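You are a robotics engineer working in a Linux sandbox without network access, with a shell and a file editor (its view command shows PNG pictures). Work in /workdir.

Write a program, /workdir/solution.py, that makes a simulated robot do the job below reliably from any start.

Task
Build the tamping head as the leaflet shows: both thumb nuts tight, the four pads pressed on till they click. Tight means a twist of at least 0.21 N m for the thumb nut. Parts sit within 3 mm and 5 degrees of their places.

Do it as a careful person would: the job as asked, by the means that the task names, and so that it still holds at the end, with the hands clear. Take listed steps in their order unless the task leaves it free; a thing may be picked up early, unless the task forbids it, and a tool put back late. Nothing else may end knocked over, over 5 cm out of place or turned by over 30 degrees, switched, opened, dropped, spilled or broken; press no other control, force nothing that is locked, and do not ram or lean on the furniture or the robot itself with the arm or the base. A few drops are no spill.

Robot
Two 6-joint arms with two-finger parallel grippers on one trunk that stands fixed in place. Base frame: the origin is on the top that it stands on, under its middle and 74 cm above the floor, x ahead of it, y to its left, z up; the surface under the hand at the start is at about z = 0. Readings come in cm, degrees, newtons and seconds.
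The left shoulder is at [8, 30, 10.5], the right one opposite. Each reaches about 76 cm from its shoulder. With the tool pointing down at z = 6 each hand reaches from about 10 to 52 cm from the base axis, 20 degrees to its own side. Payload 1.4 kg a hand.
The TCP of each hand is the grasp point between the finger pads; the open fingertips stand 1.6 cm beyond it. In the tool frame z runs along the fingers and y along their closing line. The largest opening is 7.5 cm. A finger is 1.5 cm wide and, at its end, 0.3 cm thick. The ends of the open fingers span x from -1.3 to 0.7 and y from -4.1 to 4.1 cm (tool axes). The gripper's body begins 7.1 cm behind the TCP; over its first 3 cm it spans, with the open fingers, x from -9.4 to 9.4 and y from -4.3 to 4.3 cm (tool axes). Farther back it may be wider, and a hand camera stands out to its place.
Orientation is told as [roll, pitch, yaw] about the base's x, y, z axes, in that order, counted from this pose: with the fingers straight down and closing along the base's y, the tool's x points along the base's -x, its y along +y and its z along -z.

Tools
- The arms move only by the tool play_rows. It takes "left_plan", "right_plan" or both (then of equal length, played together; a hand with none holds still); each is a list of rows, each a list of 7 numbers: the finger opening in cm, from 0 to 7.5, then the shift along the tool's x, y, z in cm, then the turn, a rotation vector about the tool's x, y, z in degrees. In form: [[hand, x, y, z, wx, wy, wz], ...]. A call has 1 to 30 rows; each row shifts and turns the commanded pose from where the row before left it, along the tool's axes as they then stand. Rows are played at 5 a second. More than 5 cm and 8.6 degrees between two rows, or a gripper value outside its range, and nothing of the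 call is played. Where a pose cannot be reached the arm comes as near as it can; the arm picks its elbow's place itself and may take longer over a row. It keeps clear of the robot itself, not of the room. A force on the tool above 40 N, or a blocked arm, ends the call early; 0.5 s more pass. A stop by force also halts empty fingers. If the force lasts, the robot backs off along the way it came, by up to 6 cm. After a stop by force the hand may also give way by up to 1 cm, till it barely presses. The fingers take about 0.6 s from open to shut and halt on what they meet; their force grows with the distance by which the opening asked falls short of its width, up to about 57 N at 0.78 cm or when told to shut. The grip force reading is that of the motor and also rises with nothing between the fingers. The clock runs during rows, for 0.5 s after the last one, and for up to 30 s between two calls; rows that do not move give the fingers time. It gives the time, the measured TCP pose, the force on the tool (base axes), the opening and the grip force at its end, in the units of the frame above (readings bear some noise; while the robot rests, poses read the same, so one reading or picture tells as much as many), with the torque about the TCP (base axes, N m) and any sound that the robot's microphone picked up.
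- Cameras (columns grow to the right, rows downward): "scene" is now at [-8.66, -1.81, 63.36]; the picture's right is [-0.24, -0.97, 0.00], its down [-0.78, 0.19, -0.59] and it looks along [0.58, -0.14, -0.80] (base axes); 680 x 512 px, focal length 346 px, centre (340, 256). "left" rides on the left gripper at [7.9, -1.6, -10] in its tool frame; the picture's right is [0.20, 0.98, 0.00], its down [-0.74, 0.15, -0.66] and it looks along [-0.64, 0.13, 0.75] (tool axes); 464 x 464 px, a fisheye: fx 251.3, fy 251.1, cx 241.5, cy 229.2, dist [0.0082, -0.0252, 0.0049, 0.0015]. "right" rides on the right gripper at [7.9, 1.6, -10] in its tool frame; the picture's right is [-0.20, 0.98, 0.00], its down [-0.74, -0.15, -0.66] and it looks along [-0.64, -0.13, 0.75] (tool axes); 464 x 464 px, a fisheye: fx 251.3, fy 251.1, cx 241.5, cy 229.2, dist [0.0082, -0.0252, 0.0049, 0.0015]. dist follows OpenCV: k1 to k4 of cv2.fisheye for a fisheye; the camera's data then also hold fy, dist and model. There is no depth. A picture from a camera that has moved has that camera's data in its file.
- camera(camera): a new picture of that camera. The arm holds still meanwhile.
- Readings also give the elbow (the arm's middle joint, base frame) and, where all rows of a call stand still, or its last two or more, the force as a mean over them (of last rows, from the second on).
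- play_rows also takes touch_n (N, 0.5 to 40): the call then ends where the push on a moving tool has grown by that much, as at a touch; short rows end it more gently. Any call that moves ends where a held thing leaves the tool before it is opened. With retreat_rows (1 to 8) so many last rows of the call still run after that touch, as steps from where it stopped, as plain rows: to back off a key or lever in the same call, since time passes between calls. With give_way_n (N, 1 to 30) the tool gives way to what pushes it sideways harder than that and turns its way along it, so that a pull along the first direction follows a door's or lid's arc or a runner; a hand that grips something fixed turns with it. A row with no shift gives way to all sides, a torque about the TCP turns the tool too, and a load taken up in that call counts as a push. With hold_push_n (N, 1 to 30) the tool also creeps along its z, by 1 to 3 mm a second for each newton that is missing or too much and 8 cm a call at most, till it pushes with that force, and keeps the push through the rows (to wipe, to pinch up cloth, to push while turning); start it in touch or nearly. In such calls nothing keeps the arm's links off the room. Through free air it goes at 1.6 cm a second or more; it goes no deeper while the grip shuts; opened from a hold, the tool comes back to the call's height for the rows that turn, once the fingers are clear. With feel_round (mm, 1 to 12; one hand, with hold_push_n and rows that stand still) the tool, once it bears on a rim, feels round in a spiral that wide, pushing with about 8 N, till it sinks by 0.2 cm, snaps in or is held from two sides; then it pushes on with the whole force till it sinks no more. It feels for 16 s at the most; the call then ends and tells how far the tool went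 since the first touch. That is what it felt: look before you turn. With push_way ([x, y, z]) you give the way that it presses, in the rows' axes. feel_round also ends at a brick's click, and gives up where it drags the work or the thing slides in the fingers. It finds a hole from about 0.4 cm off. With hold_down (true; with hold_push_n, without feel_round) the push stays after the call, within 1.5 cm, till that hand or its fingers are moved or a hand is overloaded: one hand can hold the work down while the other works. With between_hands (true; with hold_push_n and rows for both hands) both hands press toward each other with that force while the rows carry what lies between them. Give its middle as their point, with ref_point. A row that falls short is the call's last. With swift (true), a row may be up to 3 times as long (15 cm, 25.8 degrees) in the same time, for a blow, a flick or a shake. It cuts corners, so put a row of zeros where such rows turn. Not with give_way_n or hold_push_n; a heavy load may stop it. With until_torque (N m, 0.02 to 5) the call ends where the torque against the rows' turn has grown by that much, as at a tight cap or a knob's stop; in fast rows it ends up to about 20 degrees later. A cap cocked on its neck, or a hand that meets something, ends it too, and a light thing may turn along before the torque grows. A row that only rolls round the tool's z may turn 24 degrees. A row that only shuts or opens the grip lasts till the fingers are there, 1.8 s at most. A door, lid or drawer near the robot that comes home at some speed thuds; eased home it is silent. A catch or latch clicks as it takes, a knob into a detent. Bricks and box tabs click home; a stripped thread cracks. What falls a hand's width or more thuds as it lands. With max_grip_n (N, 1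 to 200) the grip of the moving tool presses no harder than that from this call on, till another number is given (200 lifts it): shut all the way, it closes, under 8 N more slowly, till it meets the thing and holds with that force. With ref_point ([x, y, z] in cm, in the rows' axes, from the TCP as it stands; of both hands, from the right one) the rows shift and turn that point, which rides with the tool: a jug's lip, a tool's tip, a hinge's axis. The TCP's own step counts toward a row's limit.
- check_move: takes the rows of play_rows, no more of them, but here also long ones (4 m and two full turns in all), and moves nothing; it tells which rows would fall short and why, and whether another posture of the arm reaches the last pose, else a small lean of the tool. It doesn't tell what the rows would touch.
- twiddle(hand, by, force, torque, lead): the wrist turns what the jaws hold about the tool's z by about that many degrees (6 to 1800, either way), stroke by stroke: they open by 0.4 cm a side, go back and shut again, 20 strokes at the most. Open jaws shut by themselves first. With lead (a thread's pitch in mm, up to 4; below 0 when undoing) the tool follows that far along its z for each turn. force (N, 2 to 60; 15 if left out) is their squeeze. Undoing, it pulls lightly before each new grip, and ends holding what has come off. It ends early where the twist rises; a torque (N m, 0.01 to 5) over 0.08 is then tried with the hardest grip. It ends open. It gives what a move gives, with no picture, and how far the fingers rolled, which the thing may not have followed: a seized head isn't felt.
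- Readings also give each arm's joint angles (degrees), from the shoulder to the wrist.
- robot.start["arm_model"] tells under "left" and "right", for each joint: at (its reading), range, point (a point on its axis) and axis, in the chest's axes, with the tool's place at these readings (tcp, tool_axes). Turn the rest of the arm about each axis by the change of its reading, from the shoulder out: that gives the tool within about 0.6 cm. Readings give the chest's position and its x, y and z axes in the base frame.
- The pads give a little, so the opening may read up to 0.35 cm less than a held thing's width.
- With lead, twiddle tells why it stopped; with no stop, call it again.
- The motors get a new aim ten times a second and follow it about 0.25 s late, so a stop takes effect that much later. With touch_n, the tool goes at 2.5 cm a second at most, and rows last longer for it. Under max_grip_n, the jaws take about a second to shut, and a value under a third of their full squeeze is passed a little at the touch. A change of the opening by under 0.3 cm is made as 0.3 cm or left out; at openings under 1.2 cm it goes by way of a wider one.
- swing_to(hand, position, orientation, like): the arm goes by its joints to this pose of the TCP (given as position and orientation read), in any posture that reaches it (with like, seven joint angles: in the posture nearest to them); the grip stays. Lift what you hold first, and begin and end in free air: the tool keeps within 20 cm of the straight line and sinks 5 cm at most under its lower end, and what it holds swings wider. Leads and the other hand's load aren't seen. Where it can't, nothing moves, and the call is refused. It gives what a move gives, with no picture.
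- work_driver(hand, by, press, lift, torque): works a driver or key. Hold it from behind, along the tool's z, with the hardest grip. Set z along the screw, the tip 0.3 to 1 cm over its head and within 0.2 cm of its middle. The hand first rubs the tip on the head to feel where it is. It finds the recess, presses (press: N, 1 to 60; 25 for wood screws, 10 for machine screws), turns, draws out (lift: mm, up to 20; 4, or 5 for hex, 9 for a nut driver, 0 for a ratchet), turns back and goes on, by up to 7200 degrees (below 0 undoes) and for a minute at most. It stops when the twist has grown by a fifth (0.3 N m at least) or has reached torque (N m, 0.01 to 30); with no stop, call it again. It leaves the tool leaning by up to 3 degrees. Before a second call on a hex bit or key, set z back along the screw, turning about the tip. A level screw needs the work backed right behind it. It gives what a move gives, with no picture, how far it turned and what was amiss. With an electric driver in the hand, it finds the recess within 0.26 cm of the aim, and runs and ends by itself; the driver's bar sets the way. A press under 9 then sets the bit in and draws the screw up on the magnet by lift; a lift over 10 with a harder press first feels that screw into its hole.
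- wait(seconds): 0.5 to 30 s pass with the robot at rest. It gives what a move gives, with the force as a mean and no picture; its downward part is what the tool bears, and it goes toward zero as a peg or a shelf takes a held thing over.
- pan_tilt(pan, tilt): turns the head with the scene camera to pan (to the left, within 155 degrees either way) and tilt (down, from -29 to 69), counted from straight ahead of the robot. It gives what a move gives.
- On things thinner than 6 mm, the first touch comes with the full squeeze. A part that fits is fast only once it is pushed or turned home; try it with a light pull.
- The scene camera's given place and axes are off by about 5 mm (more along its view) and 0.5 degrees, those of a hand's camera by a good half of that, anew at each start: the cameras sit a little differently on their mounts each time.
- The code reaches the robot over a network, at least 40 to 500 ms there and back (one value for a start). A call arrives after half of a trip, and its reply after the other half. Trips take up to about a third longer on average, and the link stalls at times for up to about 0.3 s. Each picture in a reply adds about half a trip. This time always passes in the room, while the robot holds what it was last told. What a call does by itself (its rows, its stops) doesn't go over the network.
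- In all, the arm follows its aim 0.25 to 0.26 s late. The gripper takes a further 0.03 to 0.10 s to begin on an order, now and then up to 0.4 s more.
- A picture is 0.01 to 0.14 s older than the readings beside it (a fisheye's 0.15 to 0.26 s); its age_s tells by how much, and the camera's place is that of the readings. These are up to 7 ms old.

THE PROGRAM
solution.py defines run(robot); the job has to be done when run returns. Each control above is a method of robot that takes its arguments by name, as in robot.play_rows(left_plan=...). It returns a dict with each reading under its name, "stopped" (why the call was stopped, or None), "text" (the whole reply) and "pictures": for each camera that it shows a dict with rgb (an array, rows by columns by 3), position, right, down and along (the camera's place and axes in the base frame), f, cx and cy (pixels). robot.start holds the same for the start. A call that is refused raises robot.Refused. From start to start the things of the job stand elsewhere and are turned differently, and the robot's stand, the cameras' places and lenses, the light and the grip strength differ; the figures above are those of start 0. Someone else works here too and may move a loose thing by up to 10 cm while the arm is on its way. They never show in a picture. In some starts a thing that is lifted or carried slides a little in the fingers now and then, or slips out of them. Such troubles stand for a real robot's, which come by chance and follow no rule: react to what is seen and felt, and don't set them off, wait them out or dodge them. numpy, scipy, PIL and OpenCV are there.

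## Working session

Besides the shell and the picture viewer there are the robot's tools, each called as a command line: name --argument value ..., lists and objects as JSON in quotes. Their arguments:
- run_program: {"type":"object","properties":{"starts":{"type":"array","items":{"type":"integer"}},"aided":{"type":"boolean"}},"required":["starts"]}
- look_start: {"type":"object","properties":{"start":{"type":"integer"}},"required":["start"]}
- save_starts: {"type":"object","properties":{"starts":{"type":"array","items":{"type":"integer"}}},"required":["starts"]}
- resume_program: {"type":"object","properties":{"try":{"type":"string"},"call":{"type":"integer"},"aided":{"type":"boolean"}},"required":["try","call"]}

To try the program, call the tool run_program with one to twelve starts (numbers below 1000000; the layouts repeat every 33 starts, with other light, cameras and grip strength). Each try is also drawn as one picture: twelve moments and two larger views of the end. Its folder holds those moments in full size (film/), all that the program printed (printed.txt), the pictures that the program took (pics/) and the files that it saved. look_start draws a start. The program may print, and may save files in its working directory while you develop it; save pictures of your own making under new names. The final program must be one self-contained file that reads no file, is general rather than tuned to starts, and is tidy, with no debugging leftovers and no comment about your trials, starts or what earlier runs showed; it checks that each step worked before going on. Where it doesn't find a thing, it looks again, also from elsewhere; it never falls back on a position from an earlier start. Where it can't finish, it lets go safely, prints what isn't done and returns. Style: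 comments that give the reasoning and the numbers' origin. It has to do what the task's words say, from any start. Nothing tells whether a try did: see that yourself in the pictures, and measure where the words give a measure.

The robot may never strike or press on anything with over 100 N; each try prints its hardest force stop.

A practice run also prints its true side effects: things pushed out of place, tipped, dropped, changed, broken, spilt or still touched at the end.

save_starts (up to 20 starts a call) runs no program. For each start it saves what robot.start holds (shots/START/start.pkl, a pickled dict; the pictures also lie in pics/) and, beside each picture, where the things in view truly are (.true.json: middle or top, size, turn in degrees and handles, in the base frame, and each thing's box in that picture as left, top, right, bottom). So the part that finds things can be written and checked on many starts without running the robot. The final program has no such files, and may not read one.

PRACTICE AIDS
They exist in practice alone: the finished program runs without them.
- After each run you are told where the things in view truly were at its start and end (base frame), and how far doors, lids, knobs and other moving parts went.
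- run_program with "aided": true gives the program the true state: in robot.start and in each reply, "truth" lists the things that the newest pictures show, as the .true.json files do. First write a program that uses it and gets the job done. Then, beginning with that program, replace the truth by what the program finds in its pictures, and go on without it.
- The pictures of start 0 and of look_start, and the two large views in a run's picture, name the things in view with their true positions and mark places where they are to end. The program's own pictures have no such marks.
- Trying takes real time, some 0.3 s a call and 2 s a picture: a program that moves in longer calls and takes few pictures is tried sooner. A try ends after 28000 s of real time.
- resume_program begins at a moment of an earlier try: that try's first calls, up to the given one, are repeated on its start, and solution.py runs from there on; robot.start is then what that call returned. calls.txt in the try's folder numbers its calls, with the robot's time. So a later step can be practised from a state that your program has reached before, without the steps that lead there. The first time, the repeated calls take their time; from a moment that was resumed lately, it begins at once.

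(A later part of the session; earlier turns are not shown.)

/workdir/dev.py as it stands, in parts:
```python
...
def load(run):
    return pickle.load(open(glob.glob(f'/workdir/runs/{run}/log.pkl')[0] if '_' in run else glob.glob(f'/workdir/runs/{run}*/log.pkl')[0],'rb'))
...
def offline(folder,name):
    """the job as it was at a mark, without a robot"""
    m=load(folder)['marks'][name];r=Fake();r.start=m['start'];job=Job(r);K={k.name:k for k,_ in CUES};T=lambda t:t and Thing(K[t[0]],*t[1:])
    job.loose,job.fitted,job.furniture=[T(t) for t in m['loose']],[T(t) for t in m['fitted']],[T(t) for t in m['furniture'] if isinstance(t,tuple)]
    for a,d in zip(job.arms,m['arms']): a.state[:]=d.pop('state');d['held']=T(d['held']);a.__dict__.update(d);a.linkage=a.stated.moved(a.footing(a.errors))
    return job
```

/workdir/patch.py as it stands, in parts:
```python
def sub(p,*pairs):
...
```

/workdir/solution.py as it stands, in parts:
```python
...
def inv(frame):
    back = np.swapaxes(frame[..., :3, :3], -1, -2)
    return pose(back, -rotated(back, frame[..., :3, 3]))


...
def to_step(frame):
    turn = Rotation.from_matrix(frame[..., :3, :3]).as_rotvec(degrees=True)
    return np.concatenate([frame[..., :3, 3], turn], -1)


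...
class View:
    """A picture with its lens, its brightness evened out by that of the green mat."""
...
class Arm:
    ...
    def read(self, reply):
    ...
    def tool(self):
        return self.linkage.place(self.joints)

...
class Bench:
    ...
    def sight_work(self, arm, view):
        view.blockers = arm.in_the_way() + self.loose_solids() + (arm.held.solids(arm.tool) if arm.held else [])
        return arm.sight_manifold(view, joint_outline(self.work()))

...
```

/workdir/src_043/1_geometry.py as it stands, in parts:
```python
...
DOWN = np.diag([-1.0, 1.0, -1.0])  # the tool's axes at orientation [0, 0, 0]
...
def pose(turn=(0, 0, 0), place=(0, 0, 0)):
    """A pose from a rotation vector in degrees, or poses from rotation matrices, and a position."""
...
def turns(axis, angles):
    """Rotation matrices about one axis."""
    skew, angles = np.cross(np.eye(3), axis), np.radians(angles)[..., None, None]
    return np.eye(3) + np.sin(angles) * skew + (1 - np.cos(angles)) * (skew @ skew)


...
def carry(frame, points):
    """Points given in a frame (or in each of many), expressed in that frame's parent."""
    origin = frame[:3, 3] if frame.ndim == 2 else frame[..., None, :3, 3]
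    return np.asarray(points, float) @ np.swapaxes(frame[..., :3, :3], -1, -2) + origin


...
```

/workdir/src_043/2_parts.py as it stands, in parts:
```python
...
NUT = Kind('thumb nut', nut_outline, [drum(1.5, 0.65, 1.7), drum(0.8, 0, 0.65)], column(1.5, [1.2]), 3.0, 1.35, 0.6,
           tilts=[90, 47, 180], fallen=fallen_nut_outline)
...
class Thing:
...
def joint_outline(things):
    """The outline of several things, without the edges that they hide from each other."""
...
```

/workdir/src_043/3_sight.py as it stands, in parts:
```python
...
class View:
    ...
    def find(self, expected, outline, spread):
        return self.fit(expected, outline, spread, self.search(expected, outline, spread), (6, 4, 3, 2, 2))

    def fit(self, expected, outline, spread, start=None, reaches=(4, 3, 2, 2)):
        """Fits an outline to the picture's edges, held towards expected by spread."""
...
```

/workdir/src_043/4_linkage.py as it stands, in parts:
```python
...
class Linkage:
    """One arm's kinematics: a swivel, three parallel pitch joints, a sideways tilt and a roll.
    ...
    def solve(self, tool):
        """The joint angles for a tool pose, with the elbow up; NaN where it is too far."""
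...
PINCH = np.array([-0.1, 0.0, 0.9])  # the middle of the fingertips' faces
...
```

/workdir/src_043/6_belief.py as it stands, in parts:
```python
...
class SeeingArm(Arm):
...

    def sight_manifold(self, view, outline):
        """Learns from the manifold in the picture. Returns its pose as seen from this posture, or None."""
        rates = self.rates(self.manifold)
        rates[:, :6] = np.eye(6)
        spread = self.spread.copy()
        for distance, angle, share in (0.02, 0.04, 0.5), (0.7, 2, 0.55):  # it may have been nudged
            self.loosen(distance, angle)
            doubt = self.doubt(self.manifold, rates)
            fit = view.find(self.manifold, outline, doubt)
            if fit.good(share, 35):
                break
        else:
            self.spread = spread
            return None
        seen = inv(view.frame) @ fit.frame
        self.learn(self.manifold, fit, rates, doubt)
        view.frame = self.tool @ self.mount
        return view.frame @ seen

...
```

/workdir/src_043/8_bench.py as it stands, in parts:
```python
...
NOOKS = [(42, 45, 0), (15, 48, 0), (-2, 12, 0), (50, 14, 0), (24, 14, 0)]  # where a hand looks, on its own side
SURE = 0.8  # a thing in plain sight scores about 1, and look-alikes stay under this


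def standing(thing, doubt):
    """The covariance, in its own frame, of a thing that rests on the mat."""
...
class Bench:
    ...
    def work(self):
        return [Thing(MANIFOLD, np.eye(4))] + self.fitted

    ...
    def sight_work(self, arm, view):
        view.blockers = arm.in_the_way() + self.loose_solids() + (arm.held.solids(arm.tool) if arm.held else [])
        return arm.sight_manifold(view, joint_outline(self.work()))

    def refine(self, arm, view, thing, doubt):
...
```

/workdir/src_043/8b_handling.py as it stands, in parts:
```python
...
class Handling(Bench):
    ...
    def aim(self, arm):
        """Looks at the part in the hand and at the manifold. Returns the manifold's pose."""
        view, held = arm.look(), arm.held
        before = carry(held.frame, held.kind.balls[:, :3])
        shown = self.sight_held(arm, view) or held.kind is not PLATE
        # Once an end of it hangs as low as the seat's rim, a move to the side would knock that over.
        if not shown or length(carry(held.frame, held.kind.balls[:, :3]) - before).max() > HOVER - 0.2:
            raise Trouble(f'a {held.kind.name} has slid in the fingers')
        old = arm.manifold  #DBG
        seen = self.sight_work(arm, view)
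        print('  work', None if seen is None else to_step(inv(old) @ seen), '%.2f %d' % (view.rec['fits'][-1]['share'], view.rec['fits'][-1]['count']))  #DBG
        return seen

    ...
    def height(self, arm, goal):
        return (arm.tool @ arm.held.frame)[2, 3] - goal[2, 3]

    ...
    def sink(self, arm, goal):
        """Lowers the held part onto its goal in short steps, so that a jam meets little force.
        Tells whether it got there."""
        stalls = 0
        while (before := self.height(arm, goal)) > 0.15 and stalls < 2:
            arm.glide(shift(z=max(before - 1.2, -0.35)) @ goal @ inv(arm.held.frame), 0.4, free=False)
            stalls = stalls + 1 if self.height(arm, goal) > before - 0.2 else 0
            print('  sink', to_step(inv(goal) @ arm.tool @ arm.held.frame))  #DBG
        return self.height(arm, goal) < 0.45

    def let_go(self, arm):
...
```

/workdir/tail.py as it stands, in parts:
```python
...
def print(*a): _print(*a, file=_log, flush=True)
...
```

```bash
cd /workdir && cat > p1.py <<'E'
from patch import sub
sub('6_belief.py',
'''    def sight_manifold(self, view, outline):
        """Learns from the manifold in the picture. Returns its pose as seen from this posture, or None."""''',
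'''    def sight_manifold(self, view, outlines):
        """Learns from the manifold in the picture, by the one of its outlines that fits best.
        Returns its pose as seen from this posture, or None."""''',
'''            fit = view.find(self.manifold, outline, doubt)
''','''            fit = max((view.find(self.manifold, outline, doubt) for outline in outlines), key=lambda fit: fit.surplus)
''')
sub('8_bench.py',
'''        return arm.sight_manifold(view, joint_outline(self.work()))
''','''        works, kinds = [self.work()], [thing.kind for thing in self.fitted]
        for hang in HANGS if PLATE in kinds and kinds.count(NUT) < 2 else []:
            works.append([Thing(PLATE, thing.frame @ hang) if thing.kind is PLATE else thing for thing in self.work()])
        return arm.sight_manifold(view, [joint_outline(work) for work in works])
''',
'''SURE = 0.8  # a thing in plain sight scores about 1, and look-alikes stay under this
''','''SURE = 0.8  # a thing in plain sight scores about 1, and look-alikes stay under this
# Till a nut pushes it home, the plate may hang wedged on a stud, by 2 degrees, with its other end on a barrel.
HANGS = [pose(turns(Y, angle), 0.37 * Z) for angle in (2, -2)]
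''')
sub('8b_handling.py',
'''        return self.height(arm, goal) < 0.45
''','''        return self.height(arm, goal) < (0.6 if arm.held.kind is PLATE else 0.45)  # the plate may hang wedged
''')
E
python p1.py; grep -n "sight_manifold\|rec\['fits'\]" src/*.py | cut -c1-140; sed -n 1,75p runs/043_start114/log.txt | grep -n "" | sed -n 28,75p | cut -c1-170; sed -n 76,110p runs/043_start114/log.txt | cut -c1-170
```

```text
src/6_belief.py:83:    def sight_manifold(self, view, outlines):
src/8_bench.py:201:        return arm.sight_manifold(view, [joint_outline(work) for work in works])
src/8b_handling.py:300:        print('  work', None if seen is None else to_step(inv(old) @ seen), '%.2f %d' % (view.rec['fits'][-1]['share'
28:  dip [0. 0.] [-0.05  0.04] z -0.52 press 0.38 [ 0.07  0.63 -0.22] 113
29:  inspect True [-0.09  0.   -0.08  1.4  -0.67 -0.03] 0.97 68
30:MARK rel2 call 117
31:plan barrel 9.6 left [75.11 14.5 ] 0 60 (array([ 24., -26.]), 0)
32:TROUBLE the fingers did not close on a barrel 140 ~~~~~~~~~^^^^^^^^^^^^^^^^^
33:MARK trouble140 call 140
34:A step has failed, as the fingers did not close on a barrel.
35:plan barrel 10.5 left [74.89 14.57] 0 64 (array([ 24., -26.]), 0)
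36:  picked [-0.19 -0.17 -0.21 -0.25 -0.05 -0.05] 3.07 158
37:  held [ 0.13  0.07  0.21  0.32 -0.03 -0.06] 0.98 52
38:  held [ 0.03 -0.01  0.01 -0.2  -0.64  0.01] 0.92 48
39:  down [-0.01  0.07  0.58 -0.07 -0.02 -0.05] -0.10290883178538501
40:  down [ 0.39  0.02  0.4  -0.14 -1.03 -0.09] 0.18152924036355622
41:plan barrel 0.4 right [ 24.15 -26.36] 0 10 -9.0
42:  picked [-0.03  0.03  0.01 -0.03 -0.09  0.14] 3.1 183
43:  held [-0.04  0.   -0.01  0.22 -0.01 -0.02] 1.00 37
44:  held [ 0.01  0.04 -0.06 -0.16  0.18 -0.02] 0.83 25
45:  work [ 0.14  0.09  0.1   0.02 -0.09  0.08] 0.77 75
46:  held [-0.03 -0.02 -0.02 -0.28  0.26 -0.01] 0.79 22
47:  work [ 0.04  0.01  0.07 -0.01 -0.04  0.05] 0.77 80
48:  dip [0. 0.] [-0.17 -0.14] z -0.64 press 0.20 [-0.74  1.08 -0.22] 194
49:  inspect True [ 0.15  0.07 -0.21 -0.09  0.22 -0.01] 0.86 43
50:MARK rel1 call 198
51:TEST shove 4.7 left [65.81 28.95  0.2 ] [68.63 26.11  0.2 ] [ 62.24  32.38   1.92  42.66 134.49 -15.53] 205
52:TEST shoved [68.7  26.31  0.06] 1.0320669061502337 217
53:plan barrel 13.3 left [79.82 30.48] 0 67 (array([48., 38.]), 0)
54:  settle slow 3 0.39 229
55:  settle slow 4 0.10 230
56:  settle slow 5 0.47 231
57:  settle slow 6 0.16 232
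58:  settle slow 7 0.19 233
59:TROUBLE the fingers did not close on a barrel 238 ~~~~~~~~~^^^^^^^^^^^^^^^^^
60:MARK trouble238 call 238
61:A step has failed, as the fingers did not close on a barrel.
62:plan barrel 18.3 left [79.96 30.12] 0 67 (array([48., 38.]), 0)
63:  settle slow 3 5.52 254
64:TROUBLE something holds the hand back 254 ^^^^^^^^^^^^^^^^^^^^^^^^^^^^^^^^^^^^^^^^
65:MARK trouble254 call 254
66:A step has failed, as something holds the hand back.
67:plan barrel 23.0 left [79.78 30.42] 0 67 (array([48., 38.]), 0)
68:  settle slow 3 5.85 269
69:TROUBLE something holds the hand back 269 ^^^^^^^^^^^^^^^^^^^^^^^^^^^^^^^^^^^^^^^^
70:MARK trouble269 call 269
71:A step has failed, as something holds the hand back.
72:plan barrel 27.9 left [79.68 30.28] 0 67 (array([48., 38.]), 0)
73:  settle slow 3 0.11 282
74:  settle slow 4 0.37 283
75:  settle slow 5 0.31 284
  picked [ 0.66  0.36 -0.01 -0.63  0.79 -0.12] 3.02 289
  held [ 0.01  0.11  0.43  0.4   0.47 -0.03] 0.55 31
  held [ 0.01  0.01 -0.01  0.09 -0.89 -0.  ] 1.00 56
  down [ 0.03  0.15  0.52  0.06 -0.1   0.22] -0.13394264597113636
  down [ 0.06  0.11  0.21  0.06 -0.09  0.16] 0.9264023088338114
  down [ 0.07  0.07  0.2   0.02 -0.09 -0.04] 1.5924151978603995
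plan barrel 0.2 left [48.05 38.08] 0 10 9.0
  picked [ 0.12 -0.08 -0.    0.45  0.51 -0.1 ] 3.05 316
  held [-0.02  0.04 -0.06  0.09 -0.36 -0.04] 1.00 38
TROUBLE a barrel has slipped out of the hand 319 ~~~~~~~~~~~~~~~^^^^^
MARK trouble319 call 319
A step has failed, as a barrel has slipped out of the hand.
survey None [] [('leaflet', 54.0, -2.0), ('piston holder', 69.0, 26.0), ('carton', 31.0, -42.0), ('carton', -24.0, -46.0), ('carton', 12.0, -58.0)]
plan barrel 1.9 left [47.75 37.75] 0 20 9.0
  settle slow 3 0.14 341
  settle slow 4 0.12 342
  picked [-0.05  0.01  0.08  0.57  0.44  0.07] 3.02 345
  held [-0.08  0.03 -0.04  0.09 -0.08 -0.04] 1.00 38
  held [ 0.02  0.02 -0.01  0.1  -0.47 -0.01] 1.00 39
  work [ 0.05  0.01  0.02  0.03 -0.03 -0.05] 0.80 79
  held [-0.    0.    0.01  0.03 -0.32  0.  ] 0.97 31
  work [ 0.19  0.    0.03  0.03 -0.07  0.04] 0.83 77
  dip [0. 0.] [ 0.02 -0.01] z -0.51 press 0.55 [ 0.23  0.12 -0.12] 355
  inspect True [ 0.17 -0.04 -0.06  0.33  0.01  0.01] 1.00 55
MARK rel0 call 359
plan piston rod 2.2 left [49.75 22.12] 0 20 9.0
  picked [ 0.04  0.04 -0.04  0.12 -0.22  0.08] 1.08 368
  held [-0.03  0.04 -0.06  0.15  0.02 -0.04] 0.93 50
  held [-0.01  0.    0.01  0.02 -0.09 -0.  ] 0.90 47
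  work [ 0.01 -0.03 -0.03  0.02  0.08  0.03] 0.91 144
  held [-0.02  0.01  0.    0.04 -0.08 -0.01] 0.90 46
  work [-0.03 -0.06  0.01 -0.03  0.11  0.02] 0.91 142
  dip [0. 0.] [-0.13  0.03] z -0.67 press 0.07 [ 0.05  0.95 -0.07] 376
  sink [ 0.1   0.01  2.66 -0.02 -0.26  0.03]
  sink [ 0.13  0.09  1.59  0.11 -0.06  0.1 ]
```

```bash
cd /workdir && cat > t.py <<'E'
from dev import *
L=load('043_start114');st=L['marks']['ready']['start']
K=Linkage(st,'left')
rd=lambda r,h:pose(Rotation.from_euler('xyz',r[h+'_orientation'],degrees=True).as_matrix()@DOWN,r[h+'_position'])
for n,k,kw,r in L['calls']:
    if 134<=n<=140 or 222<=n<=238 or 246<=n<=254 or 278<=n<=289:
        if k=='camera':
            t=L['truth'][n];t=t if isinstance(t,list) else t['things']
            print(n,'cam',[(x['centre'],x.get('tilt')) for x in t if x['name']=='cylinder barrel' and x['centre'][0]>70]);continue
        T=rd(r,'left');print(n,k[:4],len(kw.get('left_plan',[])),K.solve(T).round(1),carry(T,PINCH).round(2),r['left_finger_gap'])
E
python t.py
```

```text
134 cam [([74.8, 14.7, 2.5], 0), ([79.6, 30.4, 2.5], 0)]
135 play 6 [11.6 68.6 31.5 20.7 83.7 -5.9] [75.18 14.32  5.27] 4.73
136 cam [([74.8, 14.7, 2.5], 0), ([79.6, 30.4, 2.5], 0)]
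137 play 9 [11.5 68.8 31.6 20.6 83.8 -5.8] [75.17 14.35  4.99] 4.73
138 play 8 [11.5 69.3 31.6 20.6 83.7 -5.9] [75.12 14.35  4.37] 4.73
139 play 7 [11.6 68.1 32.1 20.3 83.9 -5.8] [75.19 14.33  5.56] 4.73
140 play 6 [11.6 68.  31.9 20.  83.8 -5.9] [75.35 14.29  6.05] 0.0
222 play 11 [-0.  69.4 31.5  9.9 90.9 -1.6] [79.67 30.41  8.16] 4.7
223 cam [([79.6, 30.4, 2.5], 0)]
224 play 7 [ 0.1 71.9 31.7 10.  90.7 -1.6] [79.42 30.24  4.83] 4.7
225 cam [([79.6, 30.4, 2.5], 0)]
226 play 6 [ 0.  72.5 28.6 10.9 90.7 -1.6] [79.87 30.3   6.25] 4.7
227 play 6 [-0.  73.  27.4 13.1 89.9 -1.6] [79.56 30.11  5.74] 4.7
228 play 6 [-0.  73.2 27.7 11.8 89.6 -1.6] [79.81 30.04  5.83] 4.7
229 play 6 [-0.  73.  27.1 12.5 89.3 -1.6] [79.79 29.91  6.28] 4.7
230 play 6 [-0.1 72.4 29.8 11.  89.5 -1.6] [79.6  30.02  5.46] 4.7
231 play 6 [-0.1 72.9 28.4 11.4 89.2 -1.6] [79.76 29.98  5.67] 4.7
232 play 6 [ 0.2 72.8 28.6 11.6 90.4 -1.6] [79.68 30.02  5.6 ] 4.7
233 play 6 [ 0.2 72.3 29.9 11.2 89.8 -1.7] [79.53 29.85  5.31] 4.7
234 play 6 [ 0.2 72.9 28.3 11.5 89.7 -1.6] [79.76 29.81  5.74] 4.7
235 play 10 [ 0.2 74.7 26.6 11.9 89.5 -1.6] [79.87 29.69  4.73] 4.7
236 play 7 [ 0.2 77.  21.9 13.3 89.4 -1.6] [80.3  29.66  5.11] 4.7
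237 play 8 [ 0.2 79.2 15.9 14.4 89.5 -1.6] [80.92 29.64  6.82] 4.7
238 play 7 [ 0.2  nan  nan  nan 89.5 -1.6] [81.09 29.65  7.52] 0.0
246 play 28 [-0.2 76.4 22.4 17.9 90.2 -1.8] [79.14 30.43  3.87] 5.78
247 cam [([79.6, 30.4, 2.5], 0)]
248 play 7 [-0.2 76.4 22.2 17.9 90.6 -1.8] [79.16 30.5   3.99] 5.78
249 play 6 [-0.1 77.6 19.8 19.3 90.8 -1.8] [79.2  30.53  3.99] 5.78
250 swin 0 [-0.1  nan  nan  nan 90.7 -1.8] [79.12 30.51  3.8 ] 5.78
251 play 6 [-0.1 75.9 20.7 18.6 90.7 -1.8] [79.35 30.47  5.56] 5.78
252 swin 0 [-0.1 76.9 18.5 19.7 90.8 -1.8] [79.41 30.53  5.68] 5.78
253 play 6 [-0.  75.6 21.2 18.3 90.8 -1.8] [79.35 30.43  5.65] 5.78
254 swin 0 [-0.1 76.  20.1 18.5 90.8 -1.8] [79.48 30.45  5.96] 5.78
278 play 6 [-0.1 70.8 33.2  9.5 90.6 -1.8] [79.3  30.4   5.15] 5.78
279 cam [([79.6, 30.4, 2.5], 0)]
280 play 6 [-0.1 71.  33.1  8.2 90.6 -1.8] [79.61 30.37  5.48] 5.78
281 play 6 [-0.1 71.  33.2  8.2 91.1 -1.8] [79.6  30.55  5.52] 5.78
282 play 6 [ 0.  70.7 33.3  8.8 91.  -1.8] [79.43 30.4   5.4 ] 5.78
283 play 6 [-0.1 71.  32.8  8.4 91.2 -1.8] [79.63 30.6   5.69] 5.78
284 play 6 [-0.1 71.1 32.5  8.7 90.8 -1.8] [79.62 30.46  5.68] 5.78
285 play 6 [-0.1 71.2 32.   9.8 90.2 -1.8] [79.47 30.28  5.54] 5.78
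286 play 11 [-0.1 72.1 31.6 10.3 90.1 -1.8] [79.36 30.27  4.51] 5.78
287 play 8 [-0.1 72.  31.8 10.1 90.  -1.8] [79.37 30.24  4.54] 5.78
288 play 8 [-0.1 72.6 30.9  9.7 90.  -1.8] [79.62 30.24  4.74] 5.78
289 play 6 [ 0.  72.4 31.   9.6 90.1 -1.8] [79.65 30.13  4.9 ] 3.02
```

```bash
cd /workdir && cat > p1.py <<'E'
from patch import sub
sub('8b_handling.py',
"""'%.2f %d' % (view.rec['fits'][-1]['share'], view.rec['fits'][-1]['count']))  #DBG""",
"""*['%.2f/%d' % (f['share'], f['count']) for f in view.rec['fits'] if f['name'] == 'outline'])  #DBG""")
E
python p1.py; cat > t.py <<'E'
from dev import *
L=load('043_start114');job=offline('043_start114','nut1');arm=job.arms[0]
r=[v for v in L['views'] if v['n']==583][0]
rep=[c[3] for c in L['calls'] if c[0]==582][0];arm.read(rep);arm.command=arm.reading
arm.held=Thing(NUT,r['held'][1]);job.loose=[t for t in job.loose if t.kind is not NUT]
v=View(r['pic']);v.frame=arm.tool@arm.mount;old=arm.manifold;t=time.time()
s=job.sight_work(arm,v);print(s is not None and to_step(inv(old)@s),time.time()-t)
E
python t.py; ./build.sh e0.py; python -c "import ast;ast.parse(open('solution.py').read())"; rm -rf src_044; cp -r src src_044
```

```text
[0.09 0.03 0.08 0.09 0.04 0.13] 0.11256861686706543
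```

run_program --starts '[133,134,137,140,141,145,149,154,163,164,136,142]' --aided true

```text
start 133: the program ran to its end; ended at 1488 s after 671 calls; force stops 0; side effects: none; picture: runs/044_start133/film.png
truly, at the start (base frame, cm): air manifold middle [42.2, -21.4, 5.0], turned 69.0 degrees; cylinder barrel middle [30.8, 16.3, 2.5], turned 105.0 degrees; piston rod middle [23.1, 1.9, 3.8], turned 40.0 degrees; cylinder barrel middle [29.5, -2.6, 2.5], turned -141.0 degrees; piston rod middle [16.1, 8.1, 3.8], turned 131.0 degrees; cylinder barrel middle [59.7, 3.1, 2.5], turned 77.0 degrees; piston rod middle [32.6, 9.4, 3.8], turned -52.0 degrees; cylinder barrel middle [5.0, -7.3, 2.5], turned -25.0 degrees; piston rod middle [34.1, 2.6, 3.8], turned -90.0 degrees; guide plate middle [16.1, -16.1, 0.6], turned -4.0 degrees; tamping pad middle [21.3, -26.4, 1.3], turned 16.0 degrees; tamping pad middle [23.8, -52.9, 1.3], turned 45.0 degrees; tamping pad middle [46.2, -48.7, 1.3], turned 125.0 degrees; tamping pad middle [37.9, -51.6, 1.3], turned 18.0 degrees; thumb nut middle [27.9, -41.5, 0.9], turned 61.0 degrees; thumb nut middle [39.4, -43.1, 0.9], turned 146.0 degrees
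truly, at the end (base frame, cm): air manifold middle [42.2, -21.4, 5.0], turned 70.0 degrees; cylinder barrel middle [43.2, -18.6, 4.9], turned 54.0 degrees; piston rod middle [41.1, -24.2, 6.8], turned -10.0 degrees; cylinder barrel middle [41.1, -24.2, 4.9], turned 179.0 degrees; cylinder barrel middle [45.3, -13.0, 4.9], turned 98.0 degrees; piston rod middle [43.2, -18.6, 6.8], turned -92.0 degrees; cylinder barrel middle [39.0, -29.8, 4.9], turned -94.0 degrees; piston rod middle [39.0, -29.8, 6.8], turned -141.0 degrees; guide plate middle [42.2, -21.3, 8.0], turned 70.0 degrees; tamping pad middle [45.3, -13.0, 10.9], turned -35.0 degrees; tamping pad middle [41.1, -24.2, 10.9], turned 105.0 degrees; tamping pad middle [43.2, -18.6, 10.9], turned 175.0 degrees; thumb nut middle [47.0, -8.5, 9.4], turned 146.0 degrees
ok last ['pad0', 'end'] troubles 1 real 1983

start 134: the program ran to its end; ended at 1703 s after 739 calls; force stops 0; side effects: none; picture: runs/044_start134/film.png
truly, at the start (base frame, cm): air manifold middle [33.4, -12.6, 5.0], turned -129.0 degrees; cylinder barrel middle [56.3, 19.4, 2.5], turned 37.0 degrees; piston rod middle [26.1, 18.8, 3.8], turned -126.0 degrees; cylinder barrel middle [22.5, 10.4, 2.5], turned 4.0 degrees; piston rod middle [33.2, 13.6, 3.8], turned 34.0 degrees; cylinder barrel middle [15.7, 13.3, 2.5], turned -171.0 degrees; piston rod middle [57.7, 3.1, 3.8], turned 26.0 degrees; cylinder barrel middle [48.0, 7.6, 2.5], turned -49.0 degrees; piston rod middle [34.5, 31.3, 3.8], turned -8.0 degrees; guide plate middle [12.8, -7.2, 0.6], turned 95.0 degrees; tamping pad middle [30.6, -35.7, 1.3], turned -81.0 degrees; tamping pad middle [41.6, -54.1, 1.3], turned 54.0 degrees; tamping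 pad middle [20.8, -38.8, 1.3], turned 0.0 degrees; tamping pad middle [23.7, -53.3, 1.3], turned 45.0 degrees; thumb nut middle [37.0, -35.0, 0.9], turned -9.0 degrees; thumb nut middle [35.0, -44.1, 0.9], turned 142.0 degrees
truly, at the end (base frame, cm): air manifold middle [33.4, -12.6, 5.0], turned -129.0 degrees; cylinder barrel middle [39.1, -5.7, 4.9], turned -54.0 degrees; piston rod middle [35.3, -10.3, 6.8], turned -166.0 degrees; cylinder barrel middle [31.5, -14.9, 4.9], turned -25.0 degrees; piston rod middle [31.5, -14.9, 6.8], turned 6.0 degrees; cylinder barrel middle [27.8, -19.6, 4.9], turned 164.0 degrees; cylinder barrel middle [35.3, -10.3, 4.9], turned -108.0 degrees; piston rod middle [27.7, -19.6, 6.8], turned -81.0 degrees; guide plate middle [33.4, -12.6, 8.0], turned 51.0 degrees; tamping pad middle [27.7, -19.6, 10.9], turned -59.0 degrees; tamping pad middle [35.3, -10.3, 10.9], turned 115.0 degrees; tamping pad middle [39.1, -5.7, 10.9], turned 91.0 degrees; tamping pad middle [31.5, -14.9, 10.9], turned 126.0 degrees; thumb nut middle [24.7, -23.2, 9.5], turned 8.0 degrees; thumb nut middle [42.1, -2.0, 9.4], turned 153.0 degrees
ok last ['pad0', 'end'] troubles 1 real 2227

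start 137: the program ran to its end; ended at 1526 s after 698 calls; force stops 0; side effects: none; picture: runs/044_start137/film.png
truly, at the start (base frame, cm): air manifold middle [32.8, -5.9, 5.0], turned -87.0 degrees; cylinder barrel middle [50.1, 11.9, 2.5], turned 124.0 degrees; piston rod middle [47.7, 27.2, 3.8], turned 111.0 degrees; cylinder barrel middle [24.1, 22.6, 2.5], turned -90.0 degrees; piston rod middle [19.7, 9.9, 3.8], turned -65.0 degrees; cylinder barrel middle [49.8, 0.9, 2.5], turned -157.0 degrees; piston rod middle [20.3, 38.2, 3.8], turned 124.0 degrees; cylinder barrel middle [32.6, 36.4, 2.5], turned -78.0 degrees; piston rod middle [44.5, -7.6, 3.8], turned -132.0 degrees; guide plate middle [11.0, 2.1, 0.6], turned 101.0 degrees; tamping pad middle [37.8, -28.0, 1.3], turned -148.0 degrees; tamping pad middle [22.0, -14.0, 1.3], turned -124.0 degrees; tamping pad middle [45.8, -17.6, 1.3], turned 103.0 degrees; tamping pad middle [26.8, -25.8, 1.3], turned 14.0 degrees; thumb nut middle [43.7, -0.8, 0.9], turned 53.0 degrees; thumb nut middle [41.8, -42.3, 0.9], turned 35.0 degrees
truly, at the end (base frame, cm): air manifold middle [32.8, -5.9, 5.0], turned -87.0 degrees; cylinder barrel middle [33.0, -8.9, 4.9], turned 97.0 degrees; piston rod middle [32.7, -2.9, 6.8], turned 65.0 degrees; cylinder barrel middle [32.3, 3.1, 4.9], turned -136.0 degrees; cylinder barrel middle [32.7, -2.9, 4.9], turned -144.0 degrees; piston rod middle [32.3, 3.1, 6.8], turned 49.0 degrees; cylinder barrel middle [33.3, -14.9, 4.9], turned -167.0 degrees; piston rod middle [33.0, -8.9, 6.8], turned -131.0 degrees; guide plate middle [32.8, -5.9, 8.0], turned 93.0 degrees; tamping pad middle [33.0, -8.9, 10.9], turned -116.0 degrees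; tamping pad middle [32.3, 3.1, 10.9], turned -131.0 degrees; tamping pad middle [33.3, -14.9, 10.9], turned 126.0 degrees; tamping pad middle [32.7, -2.9, 10.9], turned 46.0 degrees; thumb nut middle [32.0, 7.8, 9.5], turned 52.0 degrees; thumb nut middle [33.6, -19.6, 9.4], turned 32.0 degrees
ok last ['pad0', 'end'] troubles 0 real 1937

start 140: the program ran to its end; ended at 1667 s after 724 calls; force stops 0; side effects: none; picture: runs/044_start140/film.png
truly, at the start (base frame, cm): air manifold middle [38.2, 14.6, 5.0], turned -134.0 degrees; cylinder barrel middle [37.0, -2.0, 2.5], turned -105.0 degrees; piston rod middle [52.2, 35.5, 3.8], turned -55.0 degrees; cylinder barrel middle [57.3, 46.6, 2.5], turned -20.0 degrees; piston rod middle [47.1, 11.6, 3.8], turned 86.0 degrees; cylinder barrel middle [43.5, 31.8, 2.5], turned 165.0 degrees; piston rod middle [56.8, 39.2, 3.8], turned 167.0 degrees; cylinder barrel middle [36.1, 43.2, 2.5], turned 65.0 degrees; piston rod middle [53.1, 12.7, 3.8], turned 137.0 degrees; guide plate middle [26.7, 19.5, 0.6], turned -148.0 degrees; tamping pad middle [19.7, -14.4, 1.3], turned 58.0 degrees; tamping pad middle [21.3, 0.0, 1.3], turned 37.0 degrees; tamping pad middle [7.0, -15.3, 1.3], turned -41.0 degrees; tamping pad middle [26.1, -21.0, 1.3], turned 178.0 degrees; thumb nut middle [25.4, -9.3, 0.9], turned 102.0 degrees; thumb nut middle [16.0, -7.7, 0.9], turned -137.0 degrees
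truly, at the end (base frame, cm): air manifold middle [38.2, 14.6, 5.0], turned -134.0 degrees; cylinder barrel middle [32.0, 8.1, 4.9], turned -89.0 degrees; cylinder barrel middle [44.4, 21.2, 4.9], turned -14.0 degrees; cylinder barrel middle [40.2, 16.8, 4.9], turned 141.0 degrees; cylinder barrel middle [36.1, 12.5, 4.9], turned 71.0 degrees; guide plate middle [38.1, 14.6, 8.0], turned -134.0 degrees; tamping pad middle [44.3, 21.2, 10.9], turned 154.0 degrees; tamping pad middle [36.1, 12.5, 10.9], turned 83.0 degrees; tamping pad middle [40.2, 16.8, 10.9], turned 96.0 degrees; tamping pad middle [32.0, 8.1, 10.9], turned -145.0 degrees; thumb nut middle [28.8, 4.7, 9.5], turned 111.0 degrees; thumb nut middle [47.6, 24.5, 9.4], turned -134.0 degrees
ok last ['pad0', 'end'] troubles 1 real 2088

start 141: the program ran to its end; ended at 1693 s after 753 calls; force stops 0; side effects: none; picture: runs/044_start141/film.png
truly, at the start (base frame, cm): air manifold middle [39.6, 17.3, 5.0], turned -133.0 degrees; cylinder barrel middle [37.1, 40.3, 2.5], turned -116.0 degrees; piston rod middle [58.5, 40.8, 3.8], turned -55.0 degrees; cylinder barrel middle [59.6, 55.7, 2.5], turned 33.0 degrees; piston rod middle [46.7, 38.8, 3.8], turned -63.0 degrees; cylinder barrel middle [52.1, 6.3, 2.5], turned -93.0 degrees; piston rod middle [56.0, 18.7, 3.8], turned -94.0 degrees; cylinder barrel middle [41.1, 7.7, 2.5], turned -145.0 degrees; piston rod middle [75.6, 41.2, 3.8], turned 48.0 degrees; guide plate middle [33.6, 22.9, 0.6], turned -136.0 degrees; tamping pad middle [13.4, -2.1, 1.3], turned 14.0 degrees; tamping pad middle [20.1, -20.1, 1.3], turned -21.0 degrees; tamping pad middle [46.4, -0.7, 1.3], turned -122.0 degrees; tamping pad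 middle [31.5, -4.5, 1.3], turned 96.0 degrees; thumb nut middle [17.2, 23.1, 0.9], turned -83.0 degrees; thumb nut middle [8.7, 5.1, 0.9], turned 101.0 degrees
truly, at the end (base frame, cm): air manifold middle [39.5, 17.4, 5.0], turned -133.0 degrees; cylinder barrel middle [41.5, 19.6, 4.9], turned -148.0 degrees; cylinder barrel middle [37.5, 15.2, 4.9], turned -38.0 degrees; cylinder barrel middle [45.6, 24.0, 4.9], turned -47.0 degrees; cylinder barrel middle [33.5, 10.8, 4.9], turned -137.0 degrees; guide plate middle [39.5, 17.4, 8.0], turned -133.0 degrees; tamping pad middle [33.4, 10.8, 10.9], turned 153.0 degrees; tamping pad middle [45.6, 24.0, 10.9], turned 97.0 degrees; tamping pad middle [37.5, 15.2, 10.9], turned -114.0 degrees; tamping pad middle [41.5, 19.6, 10.9], turned 153.0 degrees; thumb nut middle [30.2, 7.3, 9.5], turned -94.0 degrees; thumb nut middle [48.8, 27.5, 9.4], turned 154.0 degrees
ok last ['pad0', 'end'] troubles 4 real 2157

start 145: the program ran to its end; ended at 1891 s after 814 calls; force stops 0; side effects: none; picture: runs/044_start145/film.png
truly, at the start (base frame, cm): air manifold middle [38.1, 12.8, 5.0], turned -133.0 degrees; cylinder barrel middle [40.0, 37.1, 2.5], turned -148.0 degrees; piston rod middle [57.0, 52.5, 3.8], turned -64.0 degrees; cylinder barrel middle [60.4, 15.7, 2.5], turned -75.0 degrees; piston rod middle [66.0, 20.4, 3.8], turned -51.0 degrees; cylinder barrel middle [54.5, 32.8, 2.5], turned -38.0 degrees; piston rod middle [48.6, 12.8, 3.8], turned 30.0 degrees; cylinder barrel middle [47.1, 36.3, 2.5], turned 63.0 degrees; piston rod middle [79.2, 25.9, 3.8], turned 95.0 degrees; guide plate middle [24.7, 19.6, 0.6], turned -123.0 degrees; tamping pad middle [45.3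, 5.6, 1.3], turned -100.0 degrees; tamping pad middle [18.8, -8.0, 1.3], turned 85.0 degrees; tamping pad middle [28.7, -9.6, 1.3], turned 24.0 degrees; tamping pad middle [22.3, -19.1, 1.3], turned 1.0 degrees; thumb nut middle [22.5, -0.3, 0.9], turned 22.0 degrees; thumb nut middle [14.8, -1.1, 0.9], turned -50.0 degrees
truly, at the end (base frame, cm): air manifold middle [38.1, 12.8, 5.0], turned -133.0 degrees; cylinder barrel middle [32.0, 6.2, 4.9], turned -141.0 degrees; cylinder barrel middle [44.2, 19.4, 4.9], turned -37.0 degrees; cylinder barrel middle [36.1, 10.6, 4.9], turned -21.0 degrees; cylinder barrel middle [40.1, 15.0, 4.9], turned 29.0 degrees; guide plate middle [38.1, 12.8, 8.0], turned -133.0 degrees; tamping pad middle [32.0, 6.2, 10.9], turned -83.0 degrees; tamping pad middle [44.2, 19.4, 10.9], turned -168.0 degrees; tamping pad middle [40.1, 15.0, 10.9], turned 51.0 degrees; tamping pad middle [36.1, 10.6, 10.9], turned 109.0 degrees; thumb nut middle [47.4, 22.9, 9.4], turned -159.0 degrees; thumb nut middle [28.8, 2.7, 9.5], turned -66.0 degrees
ok last ['pad0', 'end'] troubles 0 real 2348

start 149: the program ran to its end; ended at 2011 s after 783 calls; force stops 0; side effects: none; picture: runs/044_start149/film.png
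truly, at the start (base frame, cm): air manifold middle [37.5, -16.3, 5.0], turned 127.0 degrees; cylinder barrel middle [6.4, 5.4, 2.5], turned -108.0 degrees; piston rod middle [22.8, 30.5, 3.8], turned 100.0 degrees; cylinder barrel middle [13.0, 1.7, 2.5], turned 58.0 degrees; piston rod middle [4.7, -17.3, 3.8], turned 170.0 degrees; cylinder barrel middle [-0.6, 15.7, 2.5], turned -57.0 degrees; piston rod middle [39.9, -5.2, 3.8], turned -130.0 degrees; cylinder barrel middle [-5.8, -6.9, 2.5], turned 17.0 degrees; piston rod middle [35.7, 0.0, 3.8], turned -35.0 degrees; guide plate middle [23.7, -18.0, 0.6], turned -48.0 degrees; tamping pad middle [24.8, -33.0, 1.3], turned -96.0 degrees; tamping pad middle [53.4, -33.2, 1.3], turned 130.0 degrees; tamping pad middle [61.6, -31.7, 1.3], turned 146.0 degrees; thumb nut middle [40.1, -36.1, 0.9], turned -10.0 degrees; thumb nut middle [53.1, -15.3, 0.9], turned 150.0 degrees; piston holder middle [17.0, 12.7, 0.8], turned -45.0 degrees
truly, at the end (base frame, cm): air manifold middle [37.5, -16.3, 5.0], turned 127.0 degrees; cylinder barrel middle [32.1, -9.1, 4.9], turned 178.0 degrees; piston rod middle [39.3, -18.7, 6.8], turned -15.0 degrees; cylinder barrel middle [35.7, -13.9, 4.9], turned 55.0 degrees; piston rod middle [42.9, -23.5, 6.8], turned 104.0 degrees; cylinder barrel middle [42.9, -23.5, 4.9], turned 120.0 degrees; piston rod middle [35.7, -13.9, 6.8], turned -143.0 degrees; cylinder barrel middle [39.3, -18.7, 4.9], turned -78.0 degrees; guide plate middle [37.5, -16.3, 8.0], turned -53.0 degrees; tamping pad middle [42.9, -23.5, 10.9], turned 54.0 degrees; tamping pad middle [35.7, -13.9, 10.9], turned -89.0 degrees; tamping pad middle [39.3, -18.7, 10.9], turned 77.0 degrees; tamping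 pad middle [32.1, -9.1, 10.9], turned 151.0 degrees; thumb nut middle [45.7, -27.3, 9.4], turned -27.0 degrees; thumb nut middle [29.4, -5.3, 9.4], turned 177.0 degrees
ok last ['pad0', 'end'] troubles 2 real 2493

start 154: the program ran to its end; ended at 2026 s after 859 calls; force stops 0; side effects: none; picture: runs/044_start154/film.png
truly, at the start (base frame, cm): air manifold middle [35.0, -12.9, 5.0], turned 139.0 degrees; cylinder barrel middle [39.4, -4.3, 2.5], turned -129.0 degrees; piston rod middle [10.8, 16.0, 3.8], turned -73.0 degrees; cylinder barrel middle [9.5, -9.0, 2.5], turned -5.0 degrees; piston rod middle [5.5, -14.7, 3.8], turned -42.0 degrees; cylinder barrel middle [15.9, 25.9, 2.5], turned -178.0 degrees; piston rod middle [18.8, 3.8, 3.8], turned 46.0 degrees; cylinder barrel middle [42.3, 1.6, 2.5], turned -147.0 degrees; piston rod middle [46.0, -13.0, 3.8], turned 176.0 degrees; guide plate middle [25.5, -24.1, 0.6], turned -42.0 degrees; tamping pad middle [75.3, -38.1, 1.3], turned 176.0 degrees; tamping pad middle [53.3, -24.7, 1.3], turned 146.0 degrees; tamping pad middle [61.5, -28.8, 1.3], turned -15.0 degrees; tamping pad middle [67.3, -34.4, 1.3], turned 7.0 degrees; thumb nut middle [61.3, -51.8, 0.9], turned -136.0 degrees; piston holder middle [24.0, 12.7, 0.8], turned -45.0 degrees
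truly, at the end (base frame, cm): air manifold middle [35.0, -12.9, 5.0], turned 139.0 degrees; cylinder barrel middle [37.2, -14.9, 4.9], turned -136.0 degrees; cylinder barrel middle [41.7, -18.8, 4.9], turned -57.0 degrees; piston rod middle [37.2, -14.9, 6.8], turned -133.0 degrees; cylinder barrel middle [32.7, -10.9, 4.9], turned 60.0 degrees; piston rod middle [32.7, -11.0, 6.8], turned 15.0 degrees; cylinder barrel middle [28.2, -7.0, 4.9], turned -168.0 degrees; piston rod middle [28.2, -7.0, 6.8], turned -155.0 degrees; guide plate middle [34.9, -12.9, 8.0], turned -41.0 degrees; tamping pad middle [37.2, -14.9, 10.9], turned 177.0 degrees; tamping pad middle [32.7, -11.0, 10.9], turned -154.0 degrees; tamping pad middle [41.7, -18.8, 10.9], turned -6.0 degrees; tamping pad middle [28.2, -7.0, 10.9], turned 6.0 degrees; thumb nut middle [24.7, -3.9, 9.4], turned -85.0 degrees; thumb nut middle [45.3, -21.9, 9.4], turned -141.0 degrees
ok last ['pad0', 'end'] troubles 0 real 2480

start 163: the program ran to its end; ended at 1696 s after 723 calls; force stops 0; side effects: none; picture: runs/044_start163/film.png
truly, at the start (base frame, cm): air manifold middle [34.1, 5.6, 5.0], turned -90.0 degrees; cylinder barrel middle [21.3, 50.1, 2.5], turned 78.0 degrees; piston rod middle [51.9, 46.6, 3.8], turned -130.0 degrees; cylinder barrel middle [25.7, 35.8, 2.5], turned -14.0 degrees; piston rod middle [41.4, 52.9, 3.8], turned 167.0 degrees; cylinder barrel middle [30.3, 41.8, 2.5], turned 121.0 degrees; piston rod middle [18.5, 4.5, 3.8], turned -132.0 degrees; cylinder barrel middle [50.5, 22.3, 2.5], turned 170.0 degrees; piston rod middle [19.7, 15.5, 3.8], turned 166.0 degrees; guide plate middle [26.4, 14.3, 0.6], turned 89.0 degrees; tamping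 pad middle [47.0, 12.7, 1.3], turned -134.0 degrees; tamping pad middle [30.1, -17.2, 1.3], turned -4.0 degrees; tamping pad middle [45.5, -5.6, 1.3], turned -44.0 degrees; tamping pad middle [36.3, -23.6, 1.3], turned 174.0 degrees; thumb nut middle [11.3, -1.9, 0.9], turned -89.0 degrees; thumb nut middle [44.8, -32.6, 0.9], turned 29.0 degrees
truly, at the end (base frame, cm): air manifold middle [34.1, 5.6, 5.0], turned -90.0 degrees; cylinder barrel middle [34.1, 14.6, 4.9], turned -23.0 degrees; piston rod middle [34.0, -3.4, 6.8], turned 161.0 degrees; cylinder barrel middle [34.0, -3.4, 4.9], turned -103.0 degrees; cylinder barrel middle [34.1, 2.6, 4.9], turned 41.0 degrees; cylinder barrel middle [34.1, 8.6, 4.9], turned 140.0 degrees; piston rod middle [34.1, 14.6, 6.8], turned -164.0 degrees; guide plate middle [34.1, 5.6, 8.0], turned 90.0 degrees; tamping pad middle [34.1, 8.6, 10.9], turned -155.0 degrees; tamping pad middle [34.0, -3.4, 10.9], turned 5.0 degrees; tamping pad middle [34.0, 2.6, 10.9], turned -44.0 degrees; tamping pad middle [34.1, 14.6, 10.9], turned -127.0 degrees; thumb nut middle [34.2, 19.3, 9.4], turned -103.0 degrees; thumb nut middle [34.0, -8.1, 9.4], turned 58.0 degrees
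ok last ['pad0', 'end'] troubles 0 real 2160

start 164: the program ran to its end; ended at 1865 s after 789 calls; force stops 0; side effects: none; picture: runs/044_start164/film.png
truly, at the start (base frame, cm): air manifold middle [38.7, 0.1, 5.0], turned 58.0 degrees; cylinder barrel middle [31.7, 32.9, 2.5], turned 119.0 degrees; piston rod middle [51.8, 37.0, 3.8], turned -48.0 degrees; cylinder barrel middle [54.1, 31.5, 2.5], turned 168.0 degrees; piston rod middle [22.6, 13.1, 3.8], turned -12.0 degrees; cylinder barrel middle [13.8, 4.5, 2.5], turned 44.0 degrees; piston rod middle [45.7, 22.0, 3.8], turned -31.0 degrees; cylinder barrel middle [26.6, 19.5, 2.5], turned -57.0 degrees; piston rod middle [28.2, 26.3, 3.8], turned -177.0 degrees; guide plate middle [23.1, -8.5, 0.6], turned -90.0 degrees; tamping pad middle [14.9, -3.4, 1.3], turned 63.0 degrees; tamping pad middle [13.7, -12.0, 1.3], turned -134.0 degrees; tamping pad middle [45.7, -21.2, 1.3], turned 95.0 degrees; tamping pad middle [36.5, -25.4, 1.3], turned -162.0 degrees; thumb nut middle [30.5, -22.1, 0.9], turned -17.0 degrees; thumb nut middle [45.4, -31.5, 0.9], turned 113.0 degrees
truly, at the end (base frame, cm): air manifold middle [38.7, 0.1, 5.0], turned 58.0 degrees; cylinder barrel middle [40.3, 2.6, 4.9], turned 76.0 degrees; piston rod middle [40.3, 2.6, 6.8], turned -88.0 degrees; cylinder barrel middle [33.9, -7.5, 4.9], turned 115.0 degrees; cylinder barrel middle [43.4, 7.7, 4.9], turned 53.0 degrees; piston rod middle [43.4, 7.8, 6.8], turned -43.0 degrees; cylinder barrel middle [37.1, -2.5, 4.9], turned -130.0 degrees; guide plate middle [38.6, 0.1, 8.0], turned -122.0 degrees; tamping pad middle [43.4, 7.8, 10.9], turned 22.0 degrees; tamping pad middle [37.1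, -2.4, 10.9], turned 173.0 degrees; tamping pad middle [33.9, -7.5, 10.9], turned 123.0 degrees; tamping pad middle [40.3, 2.6, 10.9], turned -126.0 degrees; thumb nut middle [46.0, 11.8, 9.4], turned 3.0 degrees; thumb nut middle [31.4, -11.5, 9.5], turned 143.0 degrees
ok last ['pad0', 'end'] troubles 0 real 2413

start 136: the simulator could not run this start; take another

start 142: the program ran to its end; ended at 1761 s after 726 calls; force stops 0; side effects: none; picture: runs/044_start142/film.png
truly, at the start (base frame, cm): air manifold middle [30.8, -0.5, 5.0], turned -89.0 degrees; cylinder barrel middle [15.9, -0.8, 2.5], turned -9.0 degrees; piston rod middle [42.0, 12.7, 3.8], turned -140.0 degrees; cylinder barrel middle [49.2, 31.0, 2.5], turned 81.0 degrees; piston rod middle [44.2, 7.1, 3.8], turned -93.0 degrees; cylinder barrel middle [9.8, -6.0, 2.5], turned 116.0 degrees; piston rod middle [51.5, -2.3, 3.8], turned 136.0 degrees; cylinder barrel middle [28.8, 34.2, 2.5], turned -18.0 degrees; piston rod middle [12.4, 17.5, 3.8], turned 146.0 degrees; guide plate middle [23.0, -2.0, 0.6], turned -90.0 degrees; tamping pad middle [36.6, -27.7, 1.3], turned -163.0 degrees; tamping pad middle [21.1, -24.1, 1.3], turned -98.0 degrees; tamping pad middle [43.6, -1.2, 1.3], turned 164.0 degrees; tamping pad middle [39.1, -21.0, 1.3], turned 179.0 degrees; thumb nut middle [48.4, -40.1, 0.9], turned -47.0 degrees; thumb nut middle [28.6, -31.8, 0.9], turned 17.0 degrees
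truly, at the end (base frame, cm): air manifold middle [30.8, -0.5, 5.0], turned -89.0 degrees; cylinder barrel middle [30.6, 8.5, 4.9], turned -20.0 degrees; cylinder barrel middle [30.8, -3.4, 4.9], turned 7.0 degrees; piston rod middle [30.7, 2.5, 6.8], turned -112.0 degrees; cylinder barrel middle [30.9, -9.4, 4.9], turned -172.0 degrees; cylinder barrel middle [30.7, 2.6, 4.9], turned -77.0 degrees; guide plate middle [30.7, -0.4, 8.0], turned -89.0 degrees; tamping pad middle [30.8, -3.4, 10.9], turned -122.0 degrees; tamping pad middle [30.7, 2.5, 10.9], turned -16.0 degrees; tamping pad middle [30.6, 8.6, 10.9], turned 153.0 degrees; tamping pad middle [30.9, -9.5, 10.9], turned -139.0 degrees; thumb nut middle [30.5, 13.2, 9.4], turned -32.0 degrees; thumb nut middle [31.0, -14.2, 9.5], turned 57.0 degrees
ok last ['pad0', 'end'] troubles 2 real 2249
```

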